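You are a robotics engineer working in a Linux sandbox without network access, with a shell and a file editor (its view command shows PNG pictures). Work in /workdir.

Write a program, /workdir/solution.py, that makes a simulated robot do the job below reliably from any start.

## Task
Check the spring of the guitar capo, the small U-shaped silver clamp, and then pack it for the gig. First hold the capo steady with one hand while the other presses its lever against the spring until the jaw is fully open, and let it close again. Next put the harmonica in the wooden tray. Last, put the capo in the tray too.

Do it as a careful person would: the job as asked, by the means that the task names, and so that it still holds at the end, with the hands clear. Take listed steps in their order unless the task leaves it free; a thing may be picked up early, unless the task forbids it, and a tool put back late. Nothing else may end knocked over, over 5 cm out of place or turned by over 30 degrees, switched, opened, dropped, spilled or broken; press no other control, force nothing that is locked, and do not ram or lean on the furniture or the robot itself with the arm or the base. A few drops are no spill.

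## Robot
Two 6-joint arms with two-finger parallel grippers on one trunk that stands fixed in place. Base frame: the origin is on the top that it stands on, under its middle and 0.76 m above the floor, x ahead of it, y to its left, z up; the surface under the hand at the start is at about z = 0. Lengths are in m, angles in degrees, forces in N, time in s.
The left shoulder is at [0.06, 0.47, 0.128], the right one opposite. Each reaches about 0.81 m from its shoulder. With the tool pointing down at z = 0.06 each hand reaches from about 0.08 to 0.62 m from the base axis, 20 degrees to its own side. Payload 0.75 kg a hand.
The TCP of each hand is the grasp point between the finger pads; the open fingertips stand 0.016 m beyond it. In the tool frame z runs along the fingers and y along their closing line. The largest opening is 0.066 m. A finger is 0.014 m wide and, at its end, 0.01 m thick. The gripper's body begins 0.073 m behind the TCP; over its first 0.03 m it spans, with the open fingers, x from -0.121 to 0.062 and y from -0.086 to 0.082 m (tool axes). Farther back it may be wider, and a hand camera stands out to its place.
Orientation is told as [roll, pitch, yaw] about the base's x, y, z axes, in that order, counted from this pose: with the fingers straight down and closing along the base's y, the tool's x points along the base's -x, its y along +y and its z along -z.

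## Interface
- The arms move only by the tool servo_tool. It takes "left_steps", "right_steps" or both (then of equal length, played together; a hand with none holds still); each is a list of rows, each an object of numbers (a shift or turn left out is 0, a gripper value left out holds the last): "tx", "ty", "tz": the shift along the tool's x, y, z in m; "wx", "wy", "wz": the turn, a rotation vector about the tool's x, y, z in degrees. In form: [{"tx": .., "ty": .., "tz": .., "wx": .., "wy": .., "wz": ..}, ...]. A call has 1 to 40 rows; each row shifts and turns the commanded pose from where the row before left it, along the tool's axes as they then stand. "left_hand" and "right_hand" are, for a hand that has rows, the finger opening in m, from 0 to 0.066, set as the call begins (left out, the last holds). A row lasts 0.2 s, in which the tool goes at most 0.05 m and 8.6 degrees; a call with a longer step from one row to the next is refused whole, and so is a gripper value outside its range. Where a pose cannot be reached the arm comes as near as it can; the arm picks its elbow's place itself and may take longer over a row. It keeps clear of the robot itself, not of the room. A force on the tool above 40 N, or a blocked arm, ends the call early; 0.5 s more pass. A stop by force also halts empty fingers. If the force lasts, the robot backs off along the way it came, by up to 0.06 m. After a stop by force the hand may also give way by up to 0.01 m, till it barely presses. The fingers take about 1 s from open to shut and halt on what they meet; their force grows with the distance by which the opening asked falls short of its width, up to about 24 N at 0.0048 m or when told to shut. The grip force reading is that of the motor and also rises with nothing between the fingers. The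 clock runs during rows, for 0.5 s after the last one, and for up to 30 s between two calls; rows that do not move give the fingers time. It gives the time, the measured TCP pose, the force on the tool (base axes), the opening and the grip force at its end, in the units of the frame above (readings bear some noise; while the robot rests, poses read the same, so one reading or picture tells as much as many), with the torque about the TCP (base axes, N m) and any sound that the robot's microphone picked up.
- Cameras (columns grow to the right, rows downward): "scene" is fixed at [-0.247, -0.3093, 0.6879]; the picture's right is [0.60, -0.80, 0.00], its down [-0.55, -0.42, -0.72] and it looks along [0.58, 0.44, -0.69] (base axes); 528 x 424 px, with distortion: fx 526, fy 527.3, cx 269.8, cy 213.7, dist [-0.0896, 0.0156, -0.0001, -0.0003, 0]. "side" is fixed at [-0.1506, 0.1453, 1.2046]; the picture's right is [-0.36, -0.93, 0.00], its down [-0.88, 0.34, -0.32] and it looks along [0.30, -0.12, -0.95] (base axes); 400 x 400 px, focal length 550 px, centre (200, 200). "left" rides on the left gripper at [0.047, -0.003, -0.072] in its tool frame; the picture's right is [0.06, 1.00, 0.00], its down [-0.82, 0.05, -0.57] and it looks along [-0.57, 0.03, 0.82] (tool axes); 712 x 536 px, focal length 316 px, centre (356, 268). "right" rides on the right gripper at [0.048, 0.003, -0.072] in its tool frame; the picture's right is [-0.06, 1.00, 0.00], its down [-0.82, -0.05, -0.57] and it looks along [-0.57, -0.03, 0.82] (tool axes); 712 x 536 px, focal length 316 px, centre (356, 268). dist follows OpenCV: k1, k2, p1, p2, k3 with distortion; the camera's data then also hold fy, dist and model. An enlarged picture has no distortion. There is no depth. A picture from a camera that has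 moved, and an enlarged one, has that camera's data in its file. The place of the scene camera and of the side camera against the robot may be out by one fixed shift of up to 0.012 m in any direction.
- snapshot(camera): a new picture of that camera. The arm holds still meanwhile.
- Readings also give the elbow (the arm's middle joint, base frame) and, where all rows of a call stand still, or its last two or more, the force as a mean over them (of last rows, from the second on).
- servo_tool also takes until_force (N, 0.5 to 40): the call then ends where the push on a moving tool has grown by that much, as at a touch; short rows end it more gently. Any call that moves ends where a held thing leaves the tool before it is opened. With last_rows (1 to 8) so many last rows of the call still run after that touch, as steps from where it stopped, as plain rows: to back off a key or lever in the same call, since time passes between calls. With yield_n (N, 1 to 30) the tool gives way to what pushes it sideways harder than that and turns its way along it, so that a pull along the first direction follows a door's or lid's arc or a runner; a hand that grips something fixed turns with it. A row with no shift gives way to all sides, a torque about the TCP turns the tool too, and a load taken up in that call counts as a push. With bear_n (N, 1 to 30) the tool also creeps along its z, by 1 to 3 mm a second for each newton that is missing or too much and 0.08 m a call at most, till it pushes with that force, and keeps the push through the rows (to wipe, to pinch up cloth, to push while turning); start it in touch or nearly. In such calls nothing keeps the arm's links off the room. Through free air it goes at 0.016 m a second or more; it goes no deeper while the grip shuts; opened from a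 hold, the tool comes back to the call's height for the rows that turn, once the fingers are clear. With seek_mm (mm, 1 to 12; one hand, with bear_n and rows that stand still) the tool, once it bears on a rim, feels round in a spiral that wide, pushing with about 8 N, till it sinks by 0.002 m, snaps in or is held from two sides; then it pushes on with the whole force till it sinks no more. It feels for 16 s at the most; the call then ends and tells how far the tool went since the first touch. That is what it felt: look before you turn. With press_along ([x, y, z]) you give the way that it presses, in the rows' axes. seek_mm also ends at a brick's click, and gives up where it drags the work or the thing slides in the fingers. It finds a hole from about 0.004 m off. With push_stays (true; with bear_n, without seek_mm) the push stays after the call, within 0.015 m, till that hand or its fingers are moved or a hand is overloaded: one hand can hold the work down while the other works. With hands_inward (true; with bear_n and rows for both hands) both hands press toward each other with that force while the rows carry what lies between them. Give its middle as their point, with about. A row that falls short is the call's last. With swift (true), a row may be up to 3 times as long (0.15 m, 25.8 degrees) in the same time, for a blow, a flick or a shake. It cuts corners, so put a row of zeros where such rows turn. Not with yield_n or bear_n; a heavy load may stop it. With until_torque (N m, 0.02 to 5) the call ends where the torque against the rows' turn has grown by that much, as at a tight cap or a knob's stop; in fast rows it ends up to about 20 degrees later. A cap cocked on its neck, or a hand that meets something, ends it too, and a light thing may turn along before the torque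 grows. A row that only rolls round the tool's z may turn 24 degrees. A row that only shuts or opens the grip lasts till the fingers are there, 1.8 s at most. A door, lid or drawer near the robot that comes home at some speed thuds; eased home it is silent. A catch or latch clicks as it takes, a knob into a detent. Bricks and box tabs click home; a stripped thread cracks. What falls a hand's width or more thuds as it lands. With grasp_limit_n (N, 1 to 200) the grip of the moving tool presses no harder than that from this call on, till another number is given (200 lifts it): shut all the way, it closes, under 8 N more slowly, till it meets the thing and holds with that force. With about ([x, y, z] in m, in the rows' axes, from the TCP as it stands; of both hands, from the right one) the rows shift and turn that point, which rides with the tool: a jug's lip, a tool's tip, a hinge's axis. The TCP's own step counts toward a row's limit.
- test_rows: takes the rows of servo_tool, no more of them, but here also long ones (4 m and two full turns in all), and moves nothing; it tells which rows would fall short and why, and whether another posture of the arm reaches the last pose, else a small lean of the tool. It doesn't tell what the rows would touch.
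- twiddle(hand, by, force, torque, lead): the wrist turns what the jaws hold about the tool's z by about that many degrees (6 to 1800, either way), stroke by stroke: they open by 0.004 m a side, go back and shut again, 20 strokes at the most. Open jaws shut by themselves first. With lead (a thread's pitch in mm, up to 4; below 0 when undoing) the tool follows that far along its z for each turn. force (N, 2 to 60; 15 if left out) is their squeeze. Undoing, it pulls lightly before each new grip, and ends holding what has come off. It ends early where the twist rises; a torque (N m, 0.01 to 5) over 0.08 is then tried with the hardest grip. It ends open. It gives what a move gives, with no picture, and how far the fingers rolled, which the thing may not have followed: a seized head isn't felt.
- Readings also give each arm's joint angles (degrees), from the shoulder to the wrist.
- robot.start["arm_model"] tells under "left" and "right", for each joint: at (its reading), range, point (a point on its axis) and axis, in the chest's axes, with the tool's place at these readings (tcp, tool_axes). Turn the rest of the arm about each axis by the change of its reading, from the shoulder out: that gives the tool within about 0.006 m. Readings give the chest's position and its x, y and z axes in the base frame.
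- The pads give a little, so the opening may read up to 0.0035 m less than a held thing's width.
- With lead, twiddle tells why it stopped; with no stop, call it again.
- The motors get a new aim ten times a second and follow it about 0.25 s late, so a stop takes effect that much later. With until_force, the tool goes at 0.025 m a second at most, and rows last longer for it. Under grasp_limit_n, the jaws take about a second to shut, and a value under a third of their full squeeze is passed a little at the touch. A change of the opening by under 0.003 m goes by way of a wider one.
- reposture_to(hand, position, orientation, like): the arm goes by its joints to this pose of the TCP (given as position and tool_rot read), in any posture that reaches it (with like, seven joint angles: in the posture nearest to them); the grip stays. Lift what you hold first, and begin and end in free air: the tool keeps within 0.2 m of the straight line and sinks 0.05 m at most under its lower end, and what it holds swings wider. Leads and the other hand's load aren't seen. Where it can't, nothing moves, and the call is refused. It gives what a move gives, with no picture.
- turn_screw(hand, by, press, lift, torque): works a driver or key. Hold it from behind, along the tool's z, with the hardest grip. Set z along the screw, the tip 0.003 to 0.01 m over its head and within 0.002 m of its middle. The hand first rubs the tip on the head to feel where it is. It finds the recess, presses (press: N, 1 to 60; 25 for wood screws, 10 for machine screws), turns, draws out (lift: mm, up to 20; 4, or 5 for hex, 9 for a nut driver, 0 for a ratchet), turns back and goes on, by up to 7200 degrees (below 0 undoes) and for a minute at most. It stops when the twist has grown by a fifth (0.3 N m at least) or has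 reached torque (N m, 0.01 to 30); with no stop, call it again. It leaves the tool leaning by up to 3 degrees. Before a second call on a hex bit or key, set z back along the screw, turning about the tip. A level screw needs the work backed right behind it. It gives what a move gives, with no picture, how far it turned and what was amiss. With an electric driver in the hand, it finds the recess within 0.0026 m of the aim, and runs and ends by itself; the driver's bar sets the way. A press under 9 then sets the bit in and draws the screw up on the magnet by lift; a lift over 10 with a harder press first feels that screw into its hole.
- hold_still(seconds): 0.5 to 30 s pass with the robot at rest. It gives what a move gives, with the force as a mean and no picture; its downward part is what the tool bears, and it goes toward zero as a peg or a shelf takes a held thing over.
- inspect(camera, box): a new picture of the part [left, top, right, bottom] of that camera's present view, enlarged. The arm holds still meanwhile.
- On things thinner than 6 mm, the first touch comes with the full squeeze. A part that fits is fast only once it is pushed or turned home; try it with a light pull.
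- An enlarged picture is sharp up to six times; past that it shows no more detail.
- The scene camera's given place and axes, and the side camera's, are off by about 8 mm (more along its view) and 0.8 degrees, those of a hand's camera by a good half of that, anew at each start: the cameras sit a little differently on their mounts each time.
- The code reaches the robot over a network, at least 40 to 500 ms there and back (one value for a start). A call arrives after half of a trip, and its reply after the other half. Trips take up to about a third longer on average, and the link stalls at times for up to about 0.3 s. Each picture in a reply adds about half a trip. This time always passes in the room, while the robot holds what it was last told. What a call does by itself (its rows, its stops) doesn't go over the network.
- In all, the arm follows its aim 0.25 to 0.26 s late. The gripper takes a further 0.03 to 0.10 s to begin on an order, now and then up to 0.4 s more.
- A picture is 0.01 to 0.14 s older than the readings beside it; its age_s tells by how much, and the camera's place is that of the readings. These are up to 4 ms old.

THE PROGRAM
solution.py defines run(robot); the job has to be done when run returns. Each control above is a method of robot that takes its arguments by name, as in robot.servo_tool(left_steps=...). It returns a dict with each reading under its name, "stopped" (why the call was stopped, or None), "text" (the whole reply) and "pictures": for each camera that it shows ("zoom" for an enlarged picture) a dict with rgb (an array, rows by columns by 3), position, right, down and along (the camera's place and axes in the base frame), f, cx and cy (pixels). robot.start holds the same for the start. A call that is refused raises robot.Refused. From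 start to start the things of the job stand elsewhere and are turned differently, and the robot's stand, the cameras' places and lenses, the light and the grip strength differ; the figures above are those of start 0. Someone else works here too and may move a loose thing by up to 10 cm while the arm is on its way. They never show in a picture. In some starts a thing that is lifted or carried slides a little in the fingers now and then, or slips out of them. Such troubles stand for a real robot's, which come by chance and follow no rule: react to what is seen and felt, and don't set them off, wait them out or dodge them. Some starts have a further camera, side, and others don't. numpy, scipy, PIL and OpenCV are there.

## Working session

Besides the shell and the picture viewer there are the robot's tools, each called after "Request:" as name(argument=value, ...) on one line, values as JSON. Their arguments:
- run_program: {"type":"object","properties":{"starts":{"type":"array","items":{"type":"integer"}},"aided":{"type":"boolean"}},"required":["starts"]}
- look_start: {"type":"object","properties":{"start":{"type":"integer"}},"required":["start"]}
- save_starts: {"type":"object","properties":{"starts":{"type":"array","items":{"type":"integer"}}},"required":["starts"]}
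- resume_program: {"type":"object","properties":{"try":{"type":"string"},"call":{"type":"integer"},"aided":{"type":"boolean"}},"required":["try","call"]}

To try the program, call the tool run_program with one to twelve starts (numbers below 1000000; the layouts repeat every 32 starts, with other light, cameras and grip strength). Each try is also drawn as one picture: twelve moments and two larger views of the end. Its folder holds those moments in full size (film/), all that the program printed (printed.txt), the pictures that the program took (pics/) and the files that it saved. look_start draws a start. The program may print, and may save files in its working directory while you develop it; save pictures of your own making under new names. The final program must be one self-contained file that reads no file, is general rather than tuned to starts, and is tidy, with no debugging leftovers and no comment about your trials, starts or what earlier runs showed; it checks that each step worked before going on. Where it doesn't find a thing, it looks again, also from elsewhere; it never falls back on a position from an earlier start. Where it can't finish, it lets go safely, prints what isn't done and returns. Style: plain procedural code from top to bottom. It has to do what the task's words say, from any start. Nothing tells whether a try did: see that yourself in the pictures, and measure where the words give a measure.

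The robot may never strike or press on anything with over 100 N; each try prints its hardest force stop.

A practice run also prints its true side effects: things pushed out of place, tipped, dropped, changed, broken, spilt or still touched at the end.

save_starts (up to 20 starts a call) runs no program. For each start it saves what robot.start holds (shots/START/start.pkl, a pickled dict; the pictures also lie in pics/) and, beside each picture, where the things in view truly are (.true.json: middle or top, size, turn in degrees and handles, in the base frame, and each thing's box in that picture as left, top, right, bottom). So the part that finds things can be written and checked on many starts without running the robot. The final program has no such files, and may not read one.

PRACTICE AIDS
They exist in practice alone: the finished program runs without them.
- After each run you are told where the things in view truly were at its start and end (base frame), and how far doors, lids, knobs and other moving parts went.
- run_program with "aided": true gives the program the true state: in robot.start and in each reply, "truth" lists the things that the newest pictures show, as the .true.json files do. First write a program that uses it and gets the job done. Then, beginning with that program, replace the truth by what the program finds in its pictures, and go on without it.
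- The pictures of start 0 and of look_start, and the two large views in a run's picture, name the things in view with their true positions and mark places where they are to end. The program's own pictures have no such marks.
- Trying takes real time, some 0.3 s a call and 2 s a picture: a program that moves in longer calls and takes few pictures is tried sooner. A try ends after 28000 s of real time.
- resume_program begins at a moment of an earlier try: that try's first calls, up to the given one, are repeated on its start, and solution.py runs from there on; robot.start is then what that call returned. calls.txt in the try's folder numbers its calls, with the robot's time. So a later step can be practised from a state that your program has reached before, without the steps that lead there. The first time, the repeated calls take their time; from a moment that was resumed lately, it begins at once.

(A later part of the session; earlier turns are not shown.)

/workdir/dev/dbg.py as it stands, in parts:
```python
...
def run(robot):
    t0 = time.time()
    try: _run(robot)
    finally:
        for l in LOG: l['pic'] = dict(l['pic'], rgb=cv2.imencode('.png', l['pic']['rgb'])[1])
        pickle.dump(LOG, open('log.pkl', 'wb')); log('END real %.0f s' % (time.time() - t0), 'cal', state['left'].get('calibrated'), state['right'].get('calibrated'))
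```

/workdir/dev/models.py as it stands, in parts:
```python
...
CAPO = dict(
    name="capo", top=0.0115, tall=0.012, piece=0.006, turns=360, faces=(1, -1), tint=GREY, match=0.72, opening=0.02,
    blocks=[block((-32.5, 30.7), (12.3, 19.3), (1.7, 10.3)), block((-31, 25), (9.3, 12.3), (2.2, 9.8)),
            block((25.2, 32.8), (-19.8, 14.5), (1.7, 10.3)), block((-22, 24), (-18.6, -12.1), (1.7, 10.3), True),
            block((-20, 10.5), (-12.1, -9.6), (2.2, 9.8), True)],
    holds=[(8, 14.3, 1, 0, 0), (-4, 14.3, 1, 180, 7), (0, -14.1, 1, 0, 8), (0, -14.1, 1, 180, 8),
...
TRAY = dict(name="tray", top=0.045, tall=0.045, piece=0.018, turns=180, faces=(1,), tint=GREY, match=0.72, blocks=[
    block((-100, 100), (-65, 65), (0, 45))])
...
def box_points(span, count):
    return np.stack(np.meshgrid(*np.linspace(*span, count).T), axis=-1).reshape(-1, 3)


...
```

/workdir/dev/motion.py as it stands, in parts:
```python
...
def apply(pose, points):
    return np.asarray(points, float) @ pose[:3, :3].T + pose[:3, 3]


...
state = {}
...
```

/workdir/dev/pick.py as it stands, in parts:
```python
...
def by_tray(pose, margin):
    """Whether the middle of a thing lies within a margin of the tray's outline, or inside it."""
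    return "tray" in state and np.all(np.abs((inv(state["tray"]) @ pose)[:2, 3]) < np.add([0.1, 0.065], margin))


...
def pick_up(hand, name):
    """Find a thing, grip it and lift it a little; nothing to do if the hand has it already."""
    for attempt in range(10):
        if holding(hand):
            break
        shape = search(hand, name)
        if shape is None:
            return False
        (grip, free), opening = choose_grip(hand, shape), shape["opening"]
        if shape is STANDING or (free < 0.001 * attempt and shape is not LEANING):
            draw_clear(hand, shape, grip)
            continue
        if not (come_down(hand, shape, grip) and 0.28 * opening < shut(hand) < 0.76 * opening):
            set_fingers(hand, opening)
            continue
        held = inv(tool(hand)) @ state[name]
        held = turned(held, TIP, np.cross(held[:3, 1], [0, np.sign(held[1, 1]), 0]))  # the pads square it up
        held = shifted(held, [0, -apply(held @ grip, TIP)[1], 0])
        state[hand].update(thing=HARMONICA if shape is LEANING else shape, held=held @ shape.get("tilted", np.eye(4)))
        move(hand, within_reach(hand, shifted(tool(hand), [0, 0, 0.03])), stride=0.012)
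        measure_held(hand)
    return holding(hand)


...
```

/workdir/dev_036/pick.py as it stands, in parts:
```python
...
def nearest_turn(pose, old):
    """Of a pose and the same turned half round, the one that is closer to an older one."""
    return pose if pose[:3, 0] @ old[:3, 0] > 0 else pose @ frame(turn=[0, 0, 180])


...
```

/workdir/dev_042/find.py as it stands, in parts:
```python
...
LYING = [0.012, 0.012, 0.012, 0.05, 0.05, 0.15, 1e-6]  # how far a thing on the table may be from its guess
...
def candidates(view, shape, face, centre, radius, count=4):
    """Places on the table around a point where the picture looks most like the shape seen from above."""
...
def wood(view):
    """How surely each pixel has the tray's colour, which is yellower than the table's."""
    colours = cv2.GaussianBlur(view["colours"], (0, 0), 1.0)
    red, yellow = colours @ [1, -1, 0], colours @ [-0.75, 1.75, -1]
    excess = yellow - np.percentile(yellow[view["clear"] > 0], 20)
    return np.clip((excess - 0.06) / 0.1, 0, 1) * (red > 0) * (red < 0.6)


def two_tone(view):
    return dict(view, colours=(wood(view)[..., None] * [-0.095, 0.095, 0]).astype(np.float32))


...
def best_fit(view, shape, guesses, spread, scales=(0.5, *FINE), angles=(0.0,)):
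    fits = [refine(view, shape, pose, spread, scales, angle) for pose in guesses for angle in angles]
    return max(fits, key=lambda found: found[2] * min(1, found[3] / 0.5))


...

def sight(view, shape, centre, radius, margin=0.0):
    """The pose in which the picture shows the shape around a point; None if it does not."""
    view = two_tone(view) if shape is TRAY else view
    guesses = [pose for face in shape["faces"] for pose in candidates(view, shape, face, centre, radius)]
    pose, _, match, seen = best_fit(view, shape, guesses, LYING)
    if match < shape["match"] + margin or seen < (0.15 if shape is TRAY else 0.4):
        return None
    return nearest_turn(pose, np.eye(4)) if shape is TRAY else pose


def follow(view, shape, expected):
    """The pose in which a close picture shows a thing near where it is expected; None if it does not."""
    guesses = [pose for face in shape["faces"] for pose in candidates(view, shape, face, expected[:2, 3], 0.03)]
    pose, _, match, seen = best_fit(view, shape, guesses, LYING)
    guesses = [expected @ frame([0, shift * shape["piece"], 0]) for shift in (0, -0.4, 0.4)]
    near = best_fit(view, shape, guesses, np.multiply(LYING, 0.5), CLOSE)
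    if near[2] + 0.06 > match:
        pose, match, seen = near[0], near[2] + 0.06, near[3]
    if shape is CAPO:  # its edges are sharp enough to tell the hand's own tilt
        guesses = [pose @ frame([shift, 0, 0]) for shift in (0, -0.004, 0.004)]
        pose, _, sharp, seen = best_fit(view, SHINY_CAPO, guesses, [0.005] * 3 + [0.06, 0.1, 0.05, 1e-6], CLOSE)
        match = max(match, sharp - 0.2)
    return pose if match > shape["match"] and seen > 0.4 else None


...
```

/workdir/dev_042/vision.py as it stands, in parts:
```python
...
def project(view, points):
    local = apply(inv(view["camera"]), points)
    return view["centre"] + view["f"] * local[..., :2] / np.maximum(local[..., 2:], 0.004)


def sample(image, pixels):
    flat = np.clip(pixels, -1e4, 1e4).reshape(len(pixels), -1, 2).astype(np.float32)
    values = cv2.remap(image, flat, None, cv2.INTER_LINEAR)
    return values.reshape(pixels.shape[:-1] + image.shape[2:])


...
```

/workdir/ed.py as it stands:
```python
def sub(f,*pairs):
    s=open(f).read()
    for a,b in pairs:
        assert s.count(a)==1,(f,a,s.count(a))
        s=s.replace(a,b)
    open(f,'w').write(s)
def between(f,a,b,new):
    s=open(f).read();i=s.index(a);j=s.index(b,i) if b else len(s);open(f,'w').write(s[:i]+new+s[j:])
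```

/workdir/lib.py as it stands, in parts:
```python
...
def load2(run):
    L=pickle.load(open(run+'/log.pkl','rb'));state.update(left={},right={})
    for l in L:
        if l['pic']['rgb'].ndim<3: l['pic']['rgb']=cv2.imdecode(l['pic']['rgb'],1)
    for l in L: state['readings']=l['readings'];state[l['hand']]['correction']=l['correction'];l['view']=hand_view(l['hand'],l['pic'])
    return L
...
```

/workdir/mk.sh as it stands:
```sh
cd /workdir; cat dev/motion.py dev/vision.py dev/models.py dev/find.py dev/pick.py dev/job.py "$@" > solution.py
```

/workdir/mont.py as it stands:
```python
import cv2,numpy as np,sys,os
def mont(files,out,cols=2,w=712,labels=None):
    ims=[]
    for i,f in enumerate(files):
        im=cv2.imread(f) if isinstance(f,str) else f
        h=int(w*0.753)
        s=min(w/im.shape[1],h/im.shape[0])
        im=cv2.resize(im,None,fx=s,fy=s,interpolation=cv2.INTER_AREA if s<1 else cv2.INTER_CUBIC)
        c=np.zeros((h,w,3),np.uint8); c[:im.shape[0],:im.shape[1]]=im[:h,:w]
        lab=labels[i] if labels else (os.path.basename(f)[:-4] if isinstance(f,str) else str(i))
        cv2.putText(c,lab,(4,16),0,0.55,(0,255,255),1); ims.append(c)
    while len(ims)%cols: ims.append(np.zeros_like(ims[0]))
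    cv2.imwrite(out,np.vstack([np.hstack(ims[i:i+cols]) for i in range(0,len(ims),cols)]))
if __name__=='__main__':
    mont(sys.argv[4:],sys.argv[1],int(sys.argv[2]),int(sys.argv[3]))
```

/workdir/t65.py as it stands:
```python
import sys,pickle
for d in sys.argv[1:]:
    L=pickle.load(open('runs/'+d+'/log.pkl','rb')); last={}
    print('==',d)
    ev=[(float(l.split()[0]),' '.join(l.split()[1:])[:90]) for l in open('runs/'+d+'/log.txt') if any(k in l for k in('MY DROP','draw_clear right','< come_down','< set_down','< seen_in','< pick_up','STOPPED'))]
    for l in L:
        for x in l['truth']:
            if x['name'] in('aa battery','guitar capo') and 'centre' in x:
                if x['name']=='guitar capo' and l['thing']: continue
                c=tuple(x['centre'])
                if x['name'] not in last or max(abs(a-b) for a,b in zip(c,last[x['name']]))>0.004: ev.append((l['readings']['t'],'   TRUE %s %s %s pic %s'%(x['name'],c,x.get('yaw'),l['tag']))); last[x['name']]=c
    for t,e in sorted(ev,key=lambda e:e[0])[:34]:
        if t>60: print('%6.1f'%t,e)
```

```bash
cd /workdir; sed -i "s/'STOPPED'))\]/'STOPPED','< search capo','TOUCH','< choose'))]/; s/('aa battery','guitar capo')/('aa battery','guitar capo','wooden tray')/; s/\[:34\]/[:90]/" t65.py; python t65.py 045_start17 | cut -c1-100 | tail -75
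```

```text
== 045_start17
  62.4 < set_down True
  71.3 < seen_in_tray (-34.2 -2.9 6.0 | 0.0 0.0 41.2)
  84.5 < search capo
  84.5 < choose_grip (11.6 14.3 17.5 | 180.0 0.0 180.0) 0.0500
 109.9 < come_down True
 114.2 < pick_up True
 124.3 MY DROP right [110. -43. 115.]
 131.2 < search capo
 131.2 < choose_grip (11.6 14.3 17.5 | 180.0 0.0 180.0) 0.0422
 131.2    TRUE guitar capo (0.348, -0.042, 0.006) -160.0 pic 18
 131.2    TRUE aa battery (0.296, 0.492, 0.007) 47.0 pic 18
 150.1 < come_down False
 150.1    TRUE guitar capo (0.343, -0.133, 0.006) 168.0 pic 21
 166.8 < search capo
 166.8 < choose_grip (11.6 14.3 17.5 | 180.0 0.0 180.0) 0.0500
 189.3 < come_down True
 193.6 < pick_up True
 200.6 MY DROP right [ 75. -37. 100.]
 212.0 < search capo
 212.0 < choose_grip (29.0 2.6 17.5 | 180.0 0.0 -90.0) 0.0077
 212.0    TRUE guitar capo (0.198, 0.058, 0.023) -119.0 pic 27
 224.7 < come_down False
 261.1 < search capo
 261.1 < choose_grip (11.6 12.3 18.8 | 173.0 0.0 -180.0) -0.0002
 261.1 > draw_clear right capo (11.6 12.3 18.8 | 173.0 0.0 -180.0)
 294.8 < search capo-stand
 294.8 < choose_grip (-3.6 4.0 57.8 | 166.0 0.0 0.0) 0.0074
 294.8 > draw_clear right capo-stand (-3.6 4.0 57.8 | 166.0 0.0 0.0)
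 315.8 TOUCH right [173.9 90.3 72.3] [ -1.6 -28.3 -12.6] [ 4. 24. 9.] 0.0 None
 320.6    TRUE guitar capo (0.195, 0.025, 0.023) -121.0 pic 41
 320.6    TRUE wooden tray (0.167, -0.002, 0.023) -2.0 pic 41
 371.1 < search capo-stand
 371.1 < choose_grip (-3.6 4.0 57.8 | 166.0 0.0 0.0) 0.0074
 371.1 > draw_clear right capo-stand (-3.6 4.0 57.8 | 166.0 0.0 0.0)
 384.8 < search capo-stand
 384.8 < choose_grip (3.6 -4.0 57.8 | 166.0 0.0 180.0) 0.0074
 384.8 > draw_clear right capo-stand (3.6 -4.0 57.8 | 166.0 0.0 180.0)
 405.7 TOUCH right [139.1 60.8 70.5] [ -1.8 -28.2 -10.5] [ 3. 22. 8.] 0.0001 None
 411.1    TRUE guitar capo (0.195, -0.005, 0.023) -117.0 pic 57
 411.1    TRUE wooden tray (0.17, -0.033, 0.023) 2.0 pic 57
 484.8 < search capo
 484.8 < choose_grip (-3.6 -14.1 17.5 | 180.0 0.0 -0.0) 0.0074
 500.7 < come_down False
 582.8 < search capo
 582.8 < choose_grip (29.0 2.6 17.5 | 180.0 0.0 -90.0) 0.0081
 594.5 < come_down False
 657.2 < search capo-stand
 657.2 < choose_grip (3.6 4.0 57.8 | -166.0 0.0 -180.0) 0.0074
 657.2 > draw_clear right capo-stand (3.6 4.0 57.8 | -166.0 0.0 -180.0)
 745.8 < search capo
 745.8 < choose_grip (-7.6 12.3 18.8 | -173.0 0.0 -0.0) 0.0019
 745.8 > draw_clear right capo (-7.6 12.3 18.8 | -173.0 0.0 -0.0)
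 833.9 < search capo
 833.9 < choose_grip (-3.6 -12.1 18.8 | 173.0 0.0 0.0) 0.0017
 833.9 > draw_clear right capo (-3.6 -12.1 18.8 | 173.0 0.0 0.0)
 843.2 < pick_up False
 848.3 < seen_in_tray (23.8 27.5 6.0 | 0.0 0.0 -119.1)
```

```bash
cd /workdir; cat > t68.py <<'EOF'
exec(open('lib.py').read())
from multiprocessing import Pool
cv2.setNumThreads(1)
def job(run):
    out=[]
    for l in load2(run):
        if l['thing'] : continue
        v=l['view']; w=None
        for sh,g,sp,r in l['fits']:
            if sh['name']=='tray' or sh['tint'] is None or r[2]<sh['match'] or r[3]<0.4: continue
            if w is None: w=wood(v).astype(np.float32)
            span=sh['blocks'][0][0]; pts=np.linspace([span[0,0]*.8,span[:,1].mean(),span[1,2]],[span[1,0]*.8,span[:,1].mean(),span[1,2]],9)
            px=project(v,apply(r[0]@sh.get('tilted',np.eye(4)),pts))
            out.append((run[5:],l['tag'],sh['name'],sh['top'],round(float(r[2]),2),float(sample(w,px[None]).mean()),np.round(r[0][:3,3]*1e3)))
    return out
if __name__=='__main__':
    with Pool(2) as p: R=sum(p.map(job,sorted(glob.glob('runs/04[0-5]_*')+glob.glob('runs/039*'))),[])
    print(len(R),np.histogram([r[5] for r in R],[0,.05,.1,.2,.3,.4,.5,.6,.8,1.01])[0])
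    for r in sorted(R,key=lambda r:-r[5])[:45]: print(*r[:5],'%.2f'%r[5],r[6])
EOF
python t68.py
```

```text
1665 [448 230 474 334  90  39  12  14  24]
040_start47 19 harmonica 0.014 0.78 1.00 [175.  97.  -2.]
040_start47 23 harmonica 0.014 0.82 1.00 [167. -33.   2.]
041_start47 2 harmonica 0.014 0.78 1.00 [208.  99.   8.]
043_start45 7 harmonica 0.014 0.82 1.00 [143.  38.   1.]
043_start47 8 harmonica 0.014 0.8 1.00 [129. -32.   4.]
045_start17 31 capo 0.0385 0.88 1.00 [276.  33.   1.]
045_start17 37 capo 0.0385 0.9 1.00 [155. 111.  20.]
045_start17 38 capo 0.0385 0.9 1.00 [156. 110.  25.]
045_start17 39 capo 0.0385 0.86 1.00 [157. 105.  27.]
045_start17 40 capo 0.0385 0.84 1.00 [167. 105.  22.]
045_start17 49 capo 0.0385 0.92 1.00 [149.  83.  -8.]
045_start17 50 capo 0.0385 0.94 1.00 [126.  84. -15.]
045_start17 51 capo 0.0385 0.87 1.00 [150.  76.  16.]
045_start17 53 capo 0.0385 0.91 1.00 [125.  84. -12.]
045_start17 54 capo 0.0385 0.92 1.00 [125.  84.  -7.]
045_start17 55 capo 0.0385 0.89 1.00 [127.  78.   8.]
045_start17 56 capo 0.0385 0.9 1.00 [134.  75.  16.]
045_start17 90 capo 0.0385 0.81 1.00 [272. -47.   1.]
045_start17 98 capo 0.0385 0.9 1.00 [160.  46.  23.]
045_start17 102 capo 0.0385 0.83 1.00 [274.  -3.  -1.]
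045_start17 117 capo 0.0385 0.81 1.00 [272. -48.   4.]
044_start13 7 harmonica 0.014 0.75 0.99 [403. 621.   6.]
043_start47 21 harmonica 0.0255 0.96 0.84 [198.  64.  -8.]
043_start47 21 harmonica 0.0255 0.97 0.84 [198.  66. -10.]
045_start17 29 capo 0.0115 0.78 0.79 [193.  71.  13.]
043_start45 12 harmonica 0.014 0.76 0.77 [219.  60.  14.]
041_start50 21 harmonica 0.014 0.86 0.77 [202.  27. -48.]
043_start47 16 harmonica 0.0255 0.87 0.75 [164.  14.   8.]
043_start47 16 harmonica 0.0255 0.84 0.72 [170.  17.   8.]
043_start47 20 harmonica 0.0255 0.85 0.71 [198.  61.   5.]
041_start50 22 harmonica 0.014 0.88 0.71 [196.  30. -65.]
043_start47 10 harmonica 0.0255 0.79 0.71 [176.  21.   7.]
039_start4 4 capo 0.0115 0.91 0.67 [332. -81.   3.]
039_start4 4 capo 0.0115 0.98 0.67 [332. -81.   1.]
043_start47 20 harmonica 0.0255 0.91 0.66 [193.  60.   3.]
043_start47 11 harmonica 0.0255 0.81 0.64 [177.  20.   1.]
041_start45 3 harmonica 0.014 1.0 0.62 [291. 368.  -1.]
040_start45 19 harmonica 0.014 1.0 0.62 [291. 368.  -0.]
045_start17 27 capo 0.0115 0.83 0.60 [203.  78. -14.]
043_start47 19 harmonica 0.0255 0.96 0.58 [192.  60.  -3.]
043_start45 7 harmonica 0.0255 0.86 0.55 [205. 108.  32.]
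043_start47 22 harmonica 0.0255 0.95 0.55 [196.  64.  -7.]
041_start50 18 harmonica 0.0255 0.98 0.55 [189.  44.   2.]
040_start53 5 capo 0.0115 0.95 0.54 [ 430. -243.   -2.]
040_start53 5 capo 0.0115 0.93 0.54 [ 430. -243.   -2.]
```

```bash
cd /workdir; cat > /tmp/e.py <<'EOF'
exec(open('ed.py').read())
between('dev/find.py','def sight(','def follow(','''def wooden(view, shape, pose):
    """Whether a fit lies on the tray's wall, which can have a thing's outline but not its colour."""
    top = box_points(shape["blocks"][0][0], 5).reshape(5, 5, 5, 3)[1:-1, 1:-1, -1]
    return sample(wood(view), project(view, apply(pose @ shape.get("tilted", np.eye(4)), top))).mean() > 0.9


def sight(view, shape, centre, radius, margin=0.0):
    """The pose in which the picture shows the shape around a point; None if it does not."""
    view = two_tone(view) if shape is TRAY else view
    guesses = [pose for face in shape["faces"] for pose in candidates(view, shape, face, centre, radius)]
    pose, _, match, seen = best_fit(view, shape, guesses, LYING)
    if match < shape["match"] + margin:
        return None
    if shape is TRAY:
        return nearest_turn(pose, np.eye(4)) if seen > 0.15 else None
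    return pose if seen > 0.4 and not wooden(view, shape, pose) else None


''')
sub('dev/pick.py',
('''        if shape is None:
            return False
        (grip''','''        if shape is None or (attempt > 2 and by_tray(state[name], 0)):  # better left than shoved about in the tray
            return False
        (grip'''))
EOF
python /tmp/e.py; cat > t69.py <<'EOF'
exec(open('lib.py').read())
from multiprocessing import Pool
cv2.setNumThreads(1)
def job(run):
    out=[]
    for l in load2(run):
        if l['thing'] : continue
        v=l['view']
        for sh,g,sp,r in l['fits']:
            if sh['name']=='tray' or sh['tint'] is None or r[2]<sh['match'] or r[3]<0.4: continue
            top = box_points(sh["blocks"][0][0], 5).reshape(5, 5, 5, 3)[1:-1, 1:-1, -1]
            w=sample(wood(v), project(v, apply(r[0] @ sh.get("tilted", np.eye(4)), top))).mean()
            out.append((run[5:],l['tag'],sh['name'],sh['top'],round(float(r[2]),2),w,np.round(r[0][:3,3]*1e3),wooden(v,sh,r[0])))
    return out
if __name__=='__main__':
    print(box_points(CAPO['blocks'][0][0],5).reshape(5,5,5,3)[1:-1,1:-1,-1].reshape(-1,3))
    with Pool(2) as p: R=sum(p.map(job,sorted(glob.glob('runs/04[0-5]_*')+glob.glob('runs/039*'))),[])
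    for r in sorted(R,key=lambda r:-r[5])[:32]: print(*r[:5],'%.2f'%r[5],*r[6:])
EOF
python t69.py
```

```text
[[-0.0167  0.014   0.0103]
 [-0.0009  0.014   0.0103]
 [ 0.0149  0.014   0.0103]
 [-0.0167  0.0158  0.0103]
 [-0.0009  0.0158  0.0103]
 [ 0.0149  0.0158  0.0103]
 [-0.0167  0.0176  0.0103]
 [-0.0009  0.0176  0.0103]
 [ 0.0149  0.0176  0.0103]]
040_start47 23 harmonica 0.014 0.82 1.00 [167. -33.   2.] True
041_start47 2 harmonica 0.014 0.78 1.00 [208.  99.   8.] True
043_start45 7 harmonica 0.014 0.82 1.00 [143.  38.   1.] True
043_start47 8 harmonica 0.014 0.8 1.00 [129. -32.   4.] True
045_start17 31 capo 0.0385 0.88 1.00 [276.  33.   1.] True
045_start17 37 capo 0.0385 0.9 1.00 [155. 111.  20.] True
045_start17 38 capo 0.0385 0.9 1.00 [156. 110.  25.] True
045_start17 39 capo 0.0385 0.86 1.00 [157. 105.  27.] True
045_start17 40 capo 0.0385 0.84 1.00 [167. 105.  22.] True
045_start17 49 capo 0.0385 0.92 1.00 [149.  83.  -8.] True
045_start17 50 capo 0.0385 0.94 1.00 [126.  84. -15.] True
045_start17 51 capo 0.0385 0.87 1.00 [150.  76.  16.] True
045_start17 53 capo 0.0385 0.91 1.00 [125.  84. -12.] True
045_start17 54 capo 0.0385 0.92 1.00 [125.  84.  -7.] True
045_start17 55 capo 0.0385 0.89 1.00 [127.  78.   8.] True
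045_start17 56 capo 0.0385 0.9 1.00 [134.  75.  16.] True
045_start17 90 capo 0.0385 0.81 1.00 [272. -47.   1.] True
045_start17 98 capo 0.0385 0.9 1.00 [160.  46.  23.] True
045_start17 102 capo 0.0385 0.83 1.00 [274.  -3.  -1.] True
045_start17 117 capo 0.0385 0.81 1.00 [272. -48.   4.] True
044_start13 7 harmonica 0.014 0.75 1.00 [403. 621.   6.] True
043_start47 21 harmonica 0.0255 0.96 0.90 [198.  64.  -8.] True
043_start47 21 harmonica 0.0255 0.97 0.89 [198.  66. -10.] False
043_start45 12 harmonica 0.014 0.76 0.79 [219.  60.  14.] False
043_start47 20 harmonica 0.0255 0.91 0.78 [193.  60.   3.] False
039_start4 15 harmonica 0.014 0.98 0.78 [376. 216. -12.] False
043_start47 16 harmonica 0.0255 0.84 0.77 [170.  17.   8.] False
043_start47 10 harmonica 0.0255 0.79 0.75 [176.  21.   7.] False
041_start45 3 harmonica 0.014 1.0 0.75 [291. 368.  -1.] False
043_start47 20 harmonica 0.0255 0.85 0.74 [198.  61.   5.] False
040_start45 19 harmonica 0.014 1.0 0.73 [291. 368.  -0.] False
043_start47 16 harmonica 0.0255 0.87 0.72 [164.  14.   8.] False
```

```bash
cd /workdir && wc -l dev/*.py && cat mk.sh
```

```text
   42 dev/base.py
   87 dev/dbg.py
   23 dev/drop.py
   22 dev/drop2.py
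  177 dev/find.py
  277 dev/job.py
   45 dev/kin.py
  108 dev/models.py
  249 dev/motion.py
   15 dev/p1.py
   10 dev/p10.py
   22 dev/p11.py
   20 dev/p12.py
   38 dev/p13.py
   33 dev/p14.py
   35 dev/p2.py
   16 dev/p3.py
   29 dev/p4.py
   61 dev/p5.py
   30 dev/p6.py
   47 dev/p7.py
   35 dev/p8.py
    9 dev/p9.py
  217 dev/pick.py
   95 dev/vision.py
  100 dev/x.py
 1842 total
cd /workdir; cat dev/motion.py dev/vision.py dev/models.py dev/find.py dev/pick.py dev/job.py "$@" > solution.py
```

```bash
cd /workdir && cat dev/motion.py dev/vision.py
```

```text
import cv2
import numpy as np
from scipy.ndimage import gaussian_filter1d, minimum_filter1d
from scipy.spatial.transform import Rotation

# ---------------------------------------------------------------- frames

TOOL_DOWN = np.diag([-1.0, 1.0, -1.0])


def frame(place=(0, 0, 0), turn=(0, 0, 0)):
    """A 4 x 4 pose from a place and [roll, pitch, yaw] in degrees."""
    pose = np.eye(4)
    pose[:3, :3] = Rotation.from_euler("xyz", turn, degrees=True).as_matrix()
    pose[:3, 3] = place
    return pose


def tool_frame(place, turn):
    """A tool pose; with no turn the fingers point straight down."""
    pose = frame(place, turn)
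    pose[:3, :3] = pose[:3, :3] @ TOOL_DOWN
    return pose


def twist(vector):
    """The pose change for a shift (m) and a rotation vector (rad)."""
    pose = np.eye(4)
    pose[:3, :3] = cv2.Rodrigues(np.array(vector[3:6], float))[0]
    pose[:3, 3] = vector[:3]
    return pose


def untwist(pose):
    return np.r_[pose[:3, 3], Rotation.from_matrix(pose[:3, :3]).as_rotvec()]


def apply(pose, points):
    return np.asarray(points, float) @ pose[:3, :3].T + pose[:3, 3]


def shifted(pose, shift):
    return frame(shift) @ pose


def turned(pose, point, rotation):
    """A pose turned about a point by a rotation vector (rad)."""
    return frame(point) @ twist(np.r_[0, 0, 0, rotation]) @ frame(-point) @ pose


def heading(pose):
    return np.degrees(np.arctan2(pose[1, 0], pose[0, 0]))


def nearest_turn(pose, old):
    """Of a pose and the same turned half round, the one that is closer to an older one."""
    return pose if pose[:3, 0] @ old[:3, 0] > 0 else pose @ frame(turn=[0, 0, 180])


def mirror(pose):
    """The capo on its other face has a mirrored pose; this is that pose's mirroring of y, or no change."""
    return np.diag([1, np.sign(np.linalg.det(pose)), 1, 1])


def upright(pose):
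    """A pose without its mirroring, as a hand can take it: the fingers are alike on both sides."""
    return pose @ mirror(pose)


inv = np.linalg.inv

# ---------------------------------------------------------------- arms

JOINTS = [0, 1, 3, 4, 5, 6]
WRIST = np.array([0.0, 0.0, -0.2])  # where the wrist's axes meet, in tool axes
# How far (degrees) a joint's command must lead it to overcome friction, either way.
LEAD_UP = np.array([0.12, 0.65, 0.30, 0.08, 0.08, 0.08])
LEAD_DOWN = np.array([-0.14, -1.35, -0.30, -0.08, -0.18, -0.08])
LEAD_STILL = (LEAD_UP + LEAD_DOWN) / 2  # with this lead a resting arm does not creep

state = {}


def set_up(robot):
    state.clear()
    state.update(robot=robot, readings=robot.start, misses=[])
    chest = np.array(robot.start["chest position"])
    for hand in ("left", "right"):
        model = robot.start["arm_model"][hand]
        axes = np.array(model["axis"])[JOINTS]
        home = frame(chest + model["tcp"])
        home[:3, :3] = Rotation.from_matrix(np.transpose(model["tool_axes"])).as_matrix()
        state[hand] = dict(
            at=np.array(model["at"])[JOINTS],
            points=np.array(model["point"])[JOINTS] + chest, home=home,
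            axes=axes / np.linalg.norm(axes, axis=1, keepdims=True), thing=None)
        state[hand]["command"] = joints(hand)


def reading(hand, name):
    return state["readings"][hand + "_" + name]


def tool(hand):
    return tool_frame(reading(hand, "position"), reading(hand, "tool_rot"))


def forward(hand, angles):
    """The tool pose and the Jacobian at these joint angles."""
    arm, pose, axes, points = state[hand], np.eye(4), [], []
    for axis, point, turn in zip(arm["axes"], arm["points"], np.radians(angles - arm["at"])):
        axes.append(pose[:3, :3] @ axis)
        points.append(apply(pose, point))
        link = twist(np.r_[0, 0, 0, axis * turn])
        link[:3, 3] = point - link[:3, :3] @ point
        pose = pose @ link
    pose = pose @ arm["home"]
    return pose, np.c_[np.cross(axes, pose[:3, 3] - np.array(points)), axes].T


def inverse(hand, goal, angles):
    """The joint angles near the given ones that bring the tool nearest to the goal."""
    angles = np.array(angles, float)
    for _ in range(40):
        pose, jacobian = forward(hand, angles)
        error = np.r_[goal[:3, 3] - pose[:3, 3], untwist(goal @ inv(pose))[3:]]
        if np.abs(error).max() < 3e-5:
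            break
        step = np.degrees(np.linalg.solve(jacobian.T @ jacobian + 1e-5 * np.eye(6), jacobian.T @ error))
        angles += step * min(1.0, 15 / np.abs(step).max())
    return angles


def joints(hand):
    return inverse(hand, tool(hand), np.array(reading(hand, "joint angles"))[JOINTS])


def posture(hand, goal):
    """The joint angles for a goal, with the wrist's roll taken within its own range."""
    seeds = [np.r_[joints(hand)[:5], roll] for roll in range(-165, 180, 30)]
    seed = max(seeds, key=lambda angles: np.sum(forward(hand, angles)[0][:3, :3] * goal[:3, :3]))
    angles = inverse(hand, goal, seed)
    angles[5] = (angles[5] + 180) % 360 - 180
    return angles


def send(paths, opening=None):
    """Play joint commands, for one hand or both, as tool rows; False if the robot stopped on the way."""
    steps = {}
    for hand, commands in paths.items():
        poses = [forward(hand, angles)[0] for angles in [state[hand]["command"]] + commands]
        steps[hand] = np.array([untwist(inv(a) @ b) for a, b in zip(poses, poses[1:])]) * np.repeat([1, 180 / np.pi], 3)
    lengths = [np.linalg.norm(rows.reshape(-1, 2, 3), axis=2) / [0.045, 8] for rows in steps.values()]
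    parts = np.max(lengths, axis=(0, 2)).astype(int) + 1
    for first in range(0, parts.sum(), 40):
        order = {}
        for hand, rows in steps.items():
            rows = np.repeat(rows / parts[:, None], parts, axis=0)[first:first + 40].tolist()
            order[hand + "_steps"] = [dict(zip(("tx", "ty", "tz", "wx", "wy", "wz"), row)) for row in rows]
            if opening is not None:
                order[hand + "_hand"] = float(opening)
        state["readings"] = state["robot"].servo_tool(**order)
        if state["readings"]["stopped"]:
            break
    for hand, commands in paths.items():
        state[hand]["command"] = joints(hand) if state["readings"]["stopped"] else commands[-1]
    return not state["readings"]["stopped"]


def move(hand, goal, stride=0.025, opening=None):
    """Move the TCP in a straight line, each joint's command leading it by its friction."""
    arm, begin = state[hand], tool(hand)
    first, last = joints(hand), posture(hand, goal)
    span = max(np.linalg.norm(goal[:3, 3] - begin[:3, 3]) / stride, np.abs(last - first).max() / 6,
               np.degrees(np.linalg.norm(untwist(inv(begin) @ goal)[3:])) / 6)
    count = int(1.3 * span) + 2
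    angles, lead, commands = first, arm["command"] - first, []
    low, high = np.minimum(lead, LEAD_DOWN), np.maximum(lead, LEAD_UP)
    for part in np.arange(1, count + 1) / count:
        part = part - 0.3 * np.sin(2 * np.pi * part) / (2 * np.pi)
        pose = forward(hand, first + part * (last - first))[0]
        pose[:3, 3] = begin[:3, 3] + part * (goal[:3, 3] - begin[:3, 3])
        ahead = inverse(hand, pose, angles)
        lead = np.clip(lead + 15 * (ahead - angles), low, high)
        angles = ahead
        commands.append(angles + lead)
    arrived = send({hand: commands + commands[-1:] * 2}, opening)
    if arrived:
        now = joints(hand)
        lead = np.where(np.abs(now - first) > 0.5, lead, arm["command"] - now)
        arm["command"] = now + np.clip(lead, LEAD_DOWN, LEAD_UP)
    return arrived


def settle(hand, goal, within, stride=0.025, opening=None, tries=5):
    """Move to a goal, and correct until the readings show the tool there; False if something is in the way."""
    for _ in range(tries):
        if not move(hand, goal, stride, opening):
            return False
        error = tool(hand)[:3, 3] - goal[:3, 3]
        if reading(hand, "ft_force")[2] > np.interp(error[2], [0.002, 0.003, 0.006], [100, 15, 7]):
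            move(hand, shifted(tool(hand), [0, 0, error[2]]))
            return False
        if np.linalg.norm(error) < within:
            break
    return True


def steady(hand):
    send({hand: [joints(hand) + LEAD_STILL] * 3})


def set_fingers(hand, opening):
    send({hand: [state[hand]["command"]] * 7}, opening)
    return reading(hand, "opening")


def shut(hand):
    """Shut the fingers, once more from a little apart if they stay slack; gives their opening."""
    for _ in range(3):
        width = set_fingers(hand, 0)
        if reading(hand, "finger_force") > 10:
            return width
        set_fingers(hand, width + 0.008)
    return set_fingers(hand, 0)


def touch_down(hand, slide=None):
    """Creep straight down until the hand, or what it holds, bears lightly on something; then slide on, if asked to."""
    before, axes, rows = joints(hand), tool(hand)[:3, :3], [dict(tz=0.0)] * 18
    if slide is not None:
        rows += [dict(zip(("tx", "ty", "tz"), (slide @ axes / 12).tolist()))] * 12
    state["readings"] = state["robot"].servo_tool(**{hand + "_steps": rows}, bear_n=3, press_along=(-axes[2]).tolist())
    now = joints(hand)
    state[hand]["command"] = now + np.clip(15 * (now - before), LEAD_DOWN, LEAD_UP)


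def within_reach(hand, goal):
    """The goal, leaned outward about the fingertips and rolled back as far as the arm's limits demand."""
    shoulder, tip = state[hand]["points"][1], apply(goal, TIP)
    axis = np.cross(tip - shoulder, [0, 0, 1])
    for lean in np.radians(np.arange(0, 50)):
        pose = turned(goal, tip, lean * axis / np.linalg.norm(axis))
        if np.linalg.norm(apply(pose, WRIST) - shoulder) < 0.588:
            break
    angles, roll = posture(hand, pose), joints(hand)[5]
    if abs(angles[5]) > 175 and abs(roll) > 165:
        angles[5] = roll * 2
    return forward(hand, np.r_[angles[:5], np.clip(angles[5], -171, 171)])[0]

# ---------------------------------------------------------------- pictures

GREY = np.array([1.0, -0.7, -0.3])  # on log RGB: low on metal, rubber and plastic, high on the table


def view_of(picture, correction=np.eye(4)):
    """A picture as log colours, with its camera's pose and a mask of the pixels to trust."""
    camera = frame(picture["position"])
    camera[:3, :3] = Rotation.from_matrix(np.c_[picture["right"], picture["down"], picture["along"]]).as_matrix()
    colours = np.log(cv2.GaussianBlur(picture["rgb"].astype(np.float32), (0, 0), 0.7) + 6)
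    return dict(camera=camera @ correction, f=picture["f"], centre=np.array([picture["cx"], picture["cy"]]) - 0.5,
                colours=colours, clear=np.ones(colours.shape[:2], np.float32))


def project(view, points):
    local = apply(inv(view["camera"]), points)
    return view["centre"] + view["f"] * local[..., :2] / np.maximum(local[..., 2:], 0.004)


def sample(image, pixels):
    flat = np.clip(pixels, -1e4, 1e4).reshape(len(pixels), -1, 2).astype(np.float32)
    values = cv2.remap(image, flat, None, cv2.INTER_LINEAR)
    return values.reshape(pixels.shape[:-1] + image.shape[2:])


def split(begin, end, outward, weight, length):
    """Cut an edge into pieces: rows of middle, half extent, outward direction and weights."""
    count = max(1, int(round(np.linalg.norm(end - begin) / length)))
    return [np.r_[begin + (end - begin) * (i + 0.5) / count, (end - begin) / count / 2, outward, weight]
            for i in range(count)]


def evidence(view, pose, pieces, tint, blur, reach):
    """How much each piece of edge looks like one, at offsets (pixels) across its predicted place."""
    middle = project(view, apply(pose, pieces[:, :3]))
    half = project(view, apply(pose, pieces[:, :3] + pieces[:, 3:6])) - middle
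    across = half[:, ::-1] * [1, -1] / (np.linalg.norm(half, axis=1, keepdims=True) + 1e-9)
    outward = project(view, apply(pose, pieces[:, :3] + 0.001 * pieces[:, 6:9])) - middle
    across *= np.where(np.sum(across * outward, axis=1, keepdims=True) < 0, -1, 1)
    offsets = np.arange(-reach, reach + 0.25, 0.5)
    pixels = (middle[:, None, None] + offsets[:, None, None] * across[:, None, None]
              + np.linspace(-0.85, 0.85, 7)[:, None] * half[:, None, None])
    profile = sample(view["colours"], pixels).mean(axis=2)
    clear = minimum_filter1d(sample(view["clear"], pixels).min(axis=2), int(4 * blur) + 3, axis=1) > 0.99
    step = gaussian_filter1d(profile, 2 * blur, axis=1, order=1, mode="nearest") * 2 * np.hypot(blur, 1) * 2.5
    light = step.mean(axis=2) / 0.25
    if tint is None:
        strength = (pieces[:, 9:10] + pieces[:, 10:11]) * np.minimum(np.log1p((step @ GREY / 0.06) ** 2 + light ** 2), 2)
    else:
        strength = pieces[:, 9:10] * np.log1p(np.maximum(step @ tint / 0.06, 0) ** 2) + pieces[:, 10:11] * np.log1p(light ** 2)
    return strength, clear, middle, across


def fit(view, edges, pose, spread, tint, blurs, bend=0.0):
    """Fit a model's edges to a picture, from coarse to fine.

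    edges(eye, bend) lists the pieces seen from a point. spread is how far the model may be from the
    given pose (shift, rotation, own joint), and blurs the scales (m) to work at. Gives the pose, the
    joint's angle, the share of visible edges that match, and the share of edges that are visible."""
    random = np.random.default_rng(0)
    spread, change = np.array(spread, float), np.zeros(7)
    for stage, blur in enumerate(blurs):
        here, angle = pose @ twist(change), bend + change[6]
        eye = apply(inv(here), view["camera"][:3, 3])
        pieces = edges(eye, angle)
        blur = max(0.6, blur * view["f"] / np.linalg.norm(eye - pieces[:, :3].mean(axis=0)))
        reach = int(6 * blur + 4)
        strength, clear, middle, across = evidence(view, here, pieces, tint, blur, reach)
        if not clear[:, 2 * reach].any():
            return here, angle, 0.0, 0.0
        table = np.where(clear, strength, 0.6 * strength[:, 2 * reach][clear[:, 2 * reach]].mean())
        table[~clear[:, 2 * reach]] = 0
        table[:, [0, -1]] = 0
        points = [apply(pose @ twist(change + 1e-4 * np.eye(7)[k]), pieces[:, :3]) for k in range(6)]
        points.append(apply(here, pieces[:, :3] + 1e-4 * pieces[:, 11:14] if pieces.shape[1] > 11 else pieces[:, :3]))
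        slope = np.sum((project(view, np.array(points)) - middle) * across, axis=2) / 1e-4
        seen = slope[:, clear[:, 2 * reach]]
        scatter = inv(seen @ seen.T / seen.shape[1] / (1.2 * blur) ** 2 + np.diag(spread ** -2))
        mean = np.zeros(7)
        for _ in range(7):
            trials = mean + random.standard_normal((1000, 7)) @ np.linalg.cholesky(scatter).T
            index = np.clip(np.rint(2 * (trials @ slope + reach)).astype(int), 0, 4 * reach)
            scores = table[np.arange(len(table)), index].sum(axis=1) - (((change + trials) / spread) ** 2).sum(axis=1)
            best = trials[np.argsort(-scores)[:60]]
            scatter = 0.75 * (best - mean).T @ (best - mean) / len(best) + 0.25 * scatter
            mean = best.mean(axis=0)
        change += mean
    here, angle = pose @ twist(change), bend + change[6]
    pieces = edges(apply(inv(here), view["camera"][:3, 3]), angle)
    strength, clear, _, _ = evidence(view, here, pieces, tint, blur, reach)
    weight, clear = pieces[:, 9:11].sum(axis=1), clear[:, 2 * reach]
    near = strength[:, 2 * reach - 2:2 * reach + 3].max(axis=1)
    match = np.minimum(near, weight) @ clear / max(weight @ clear, 1e-9)
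    return here, angle, match, weight @ clear / weight.sum()
```

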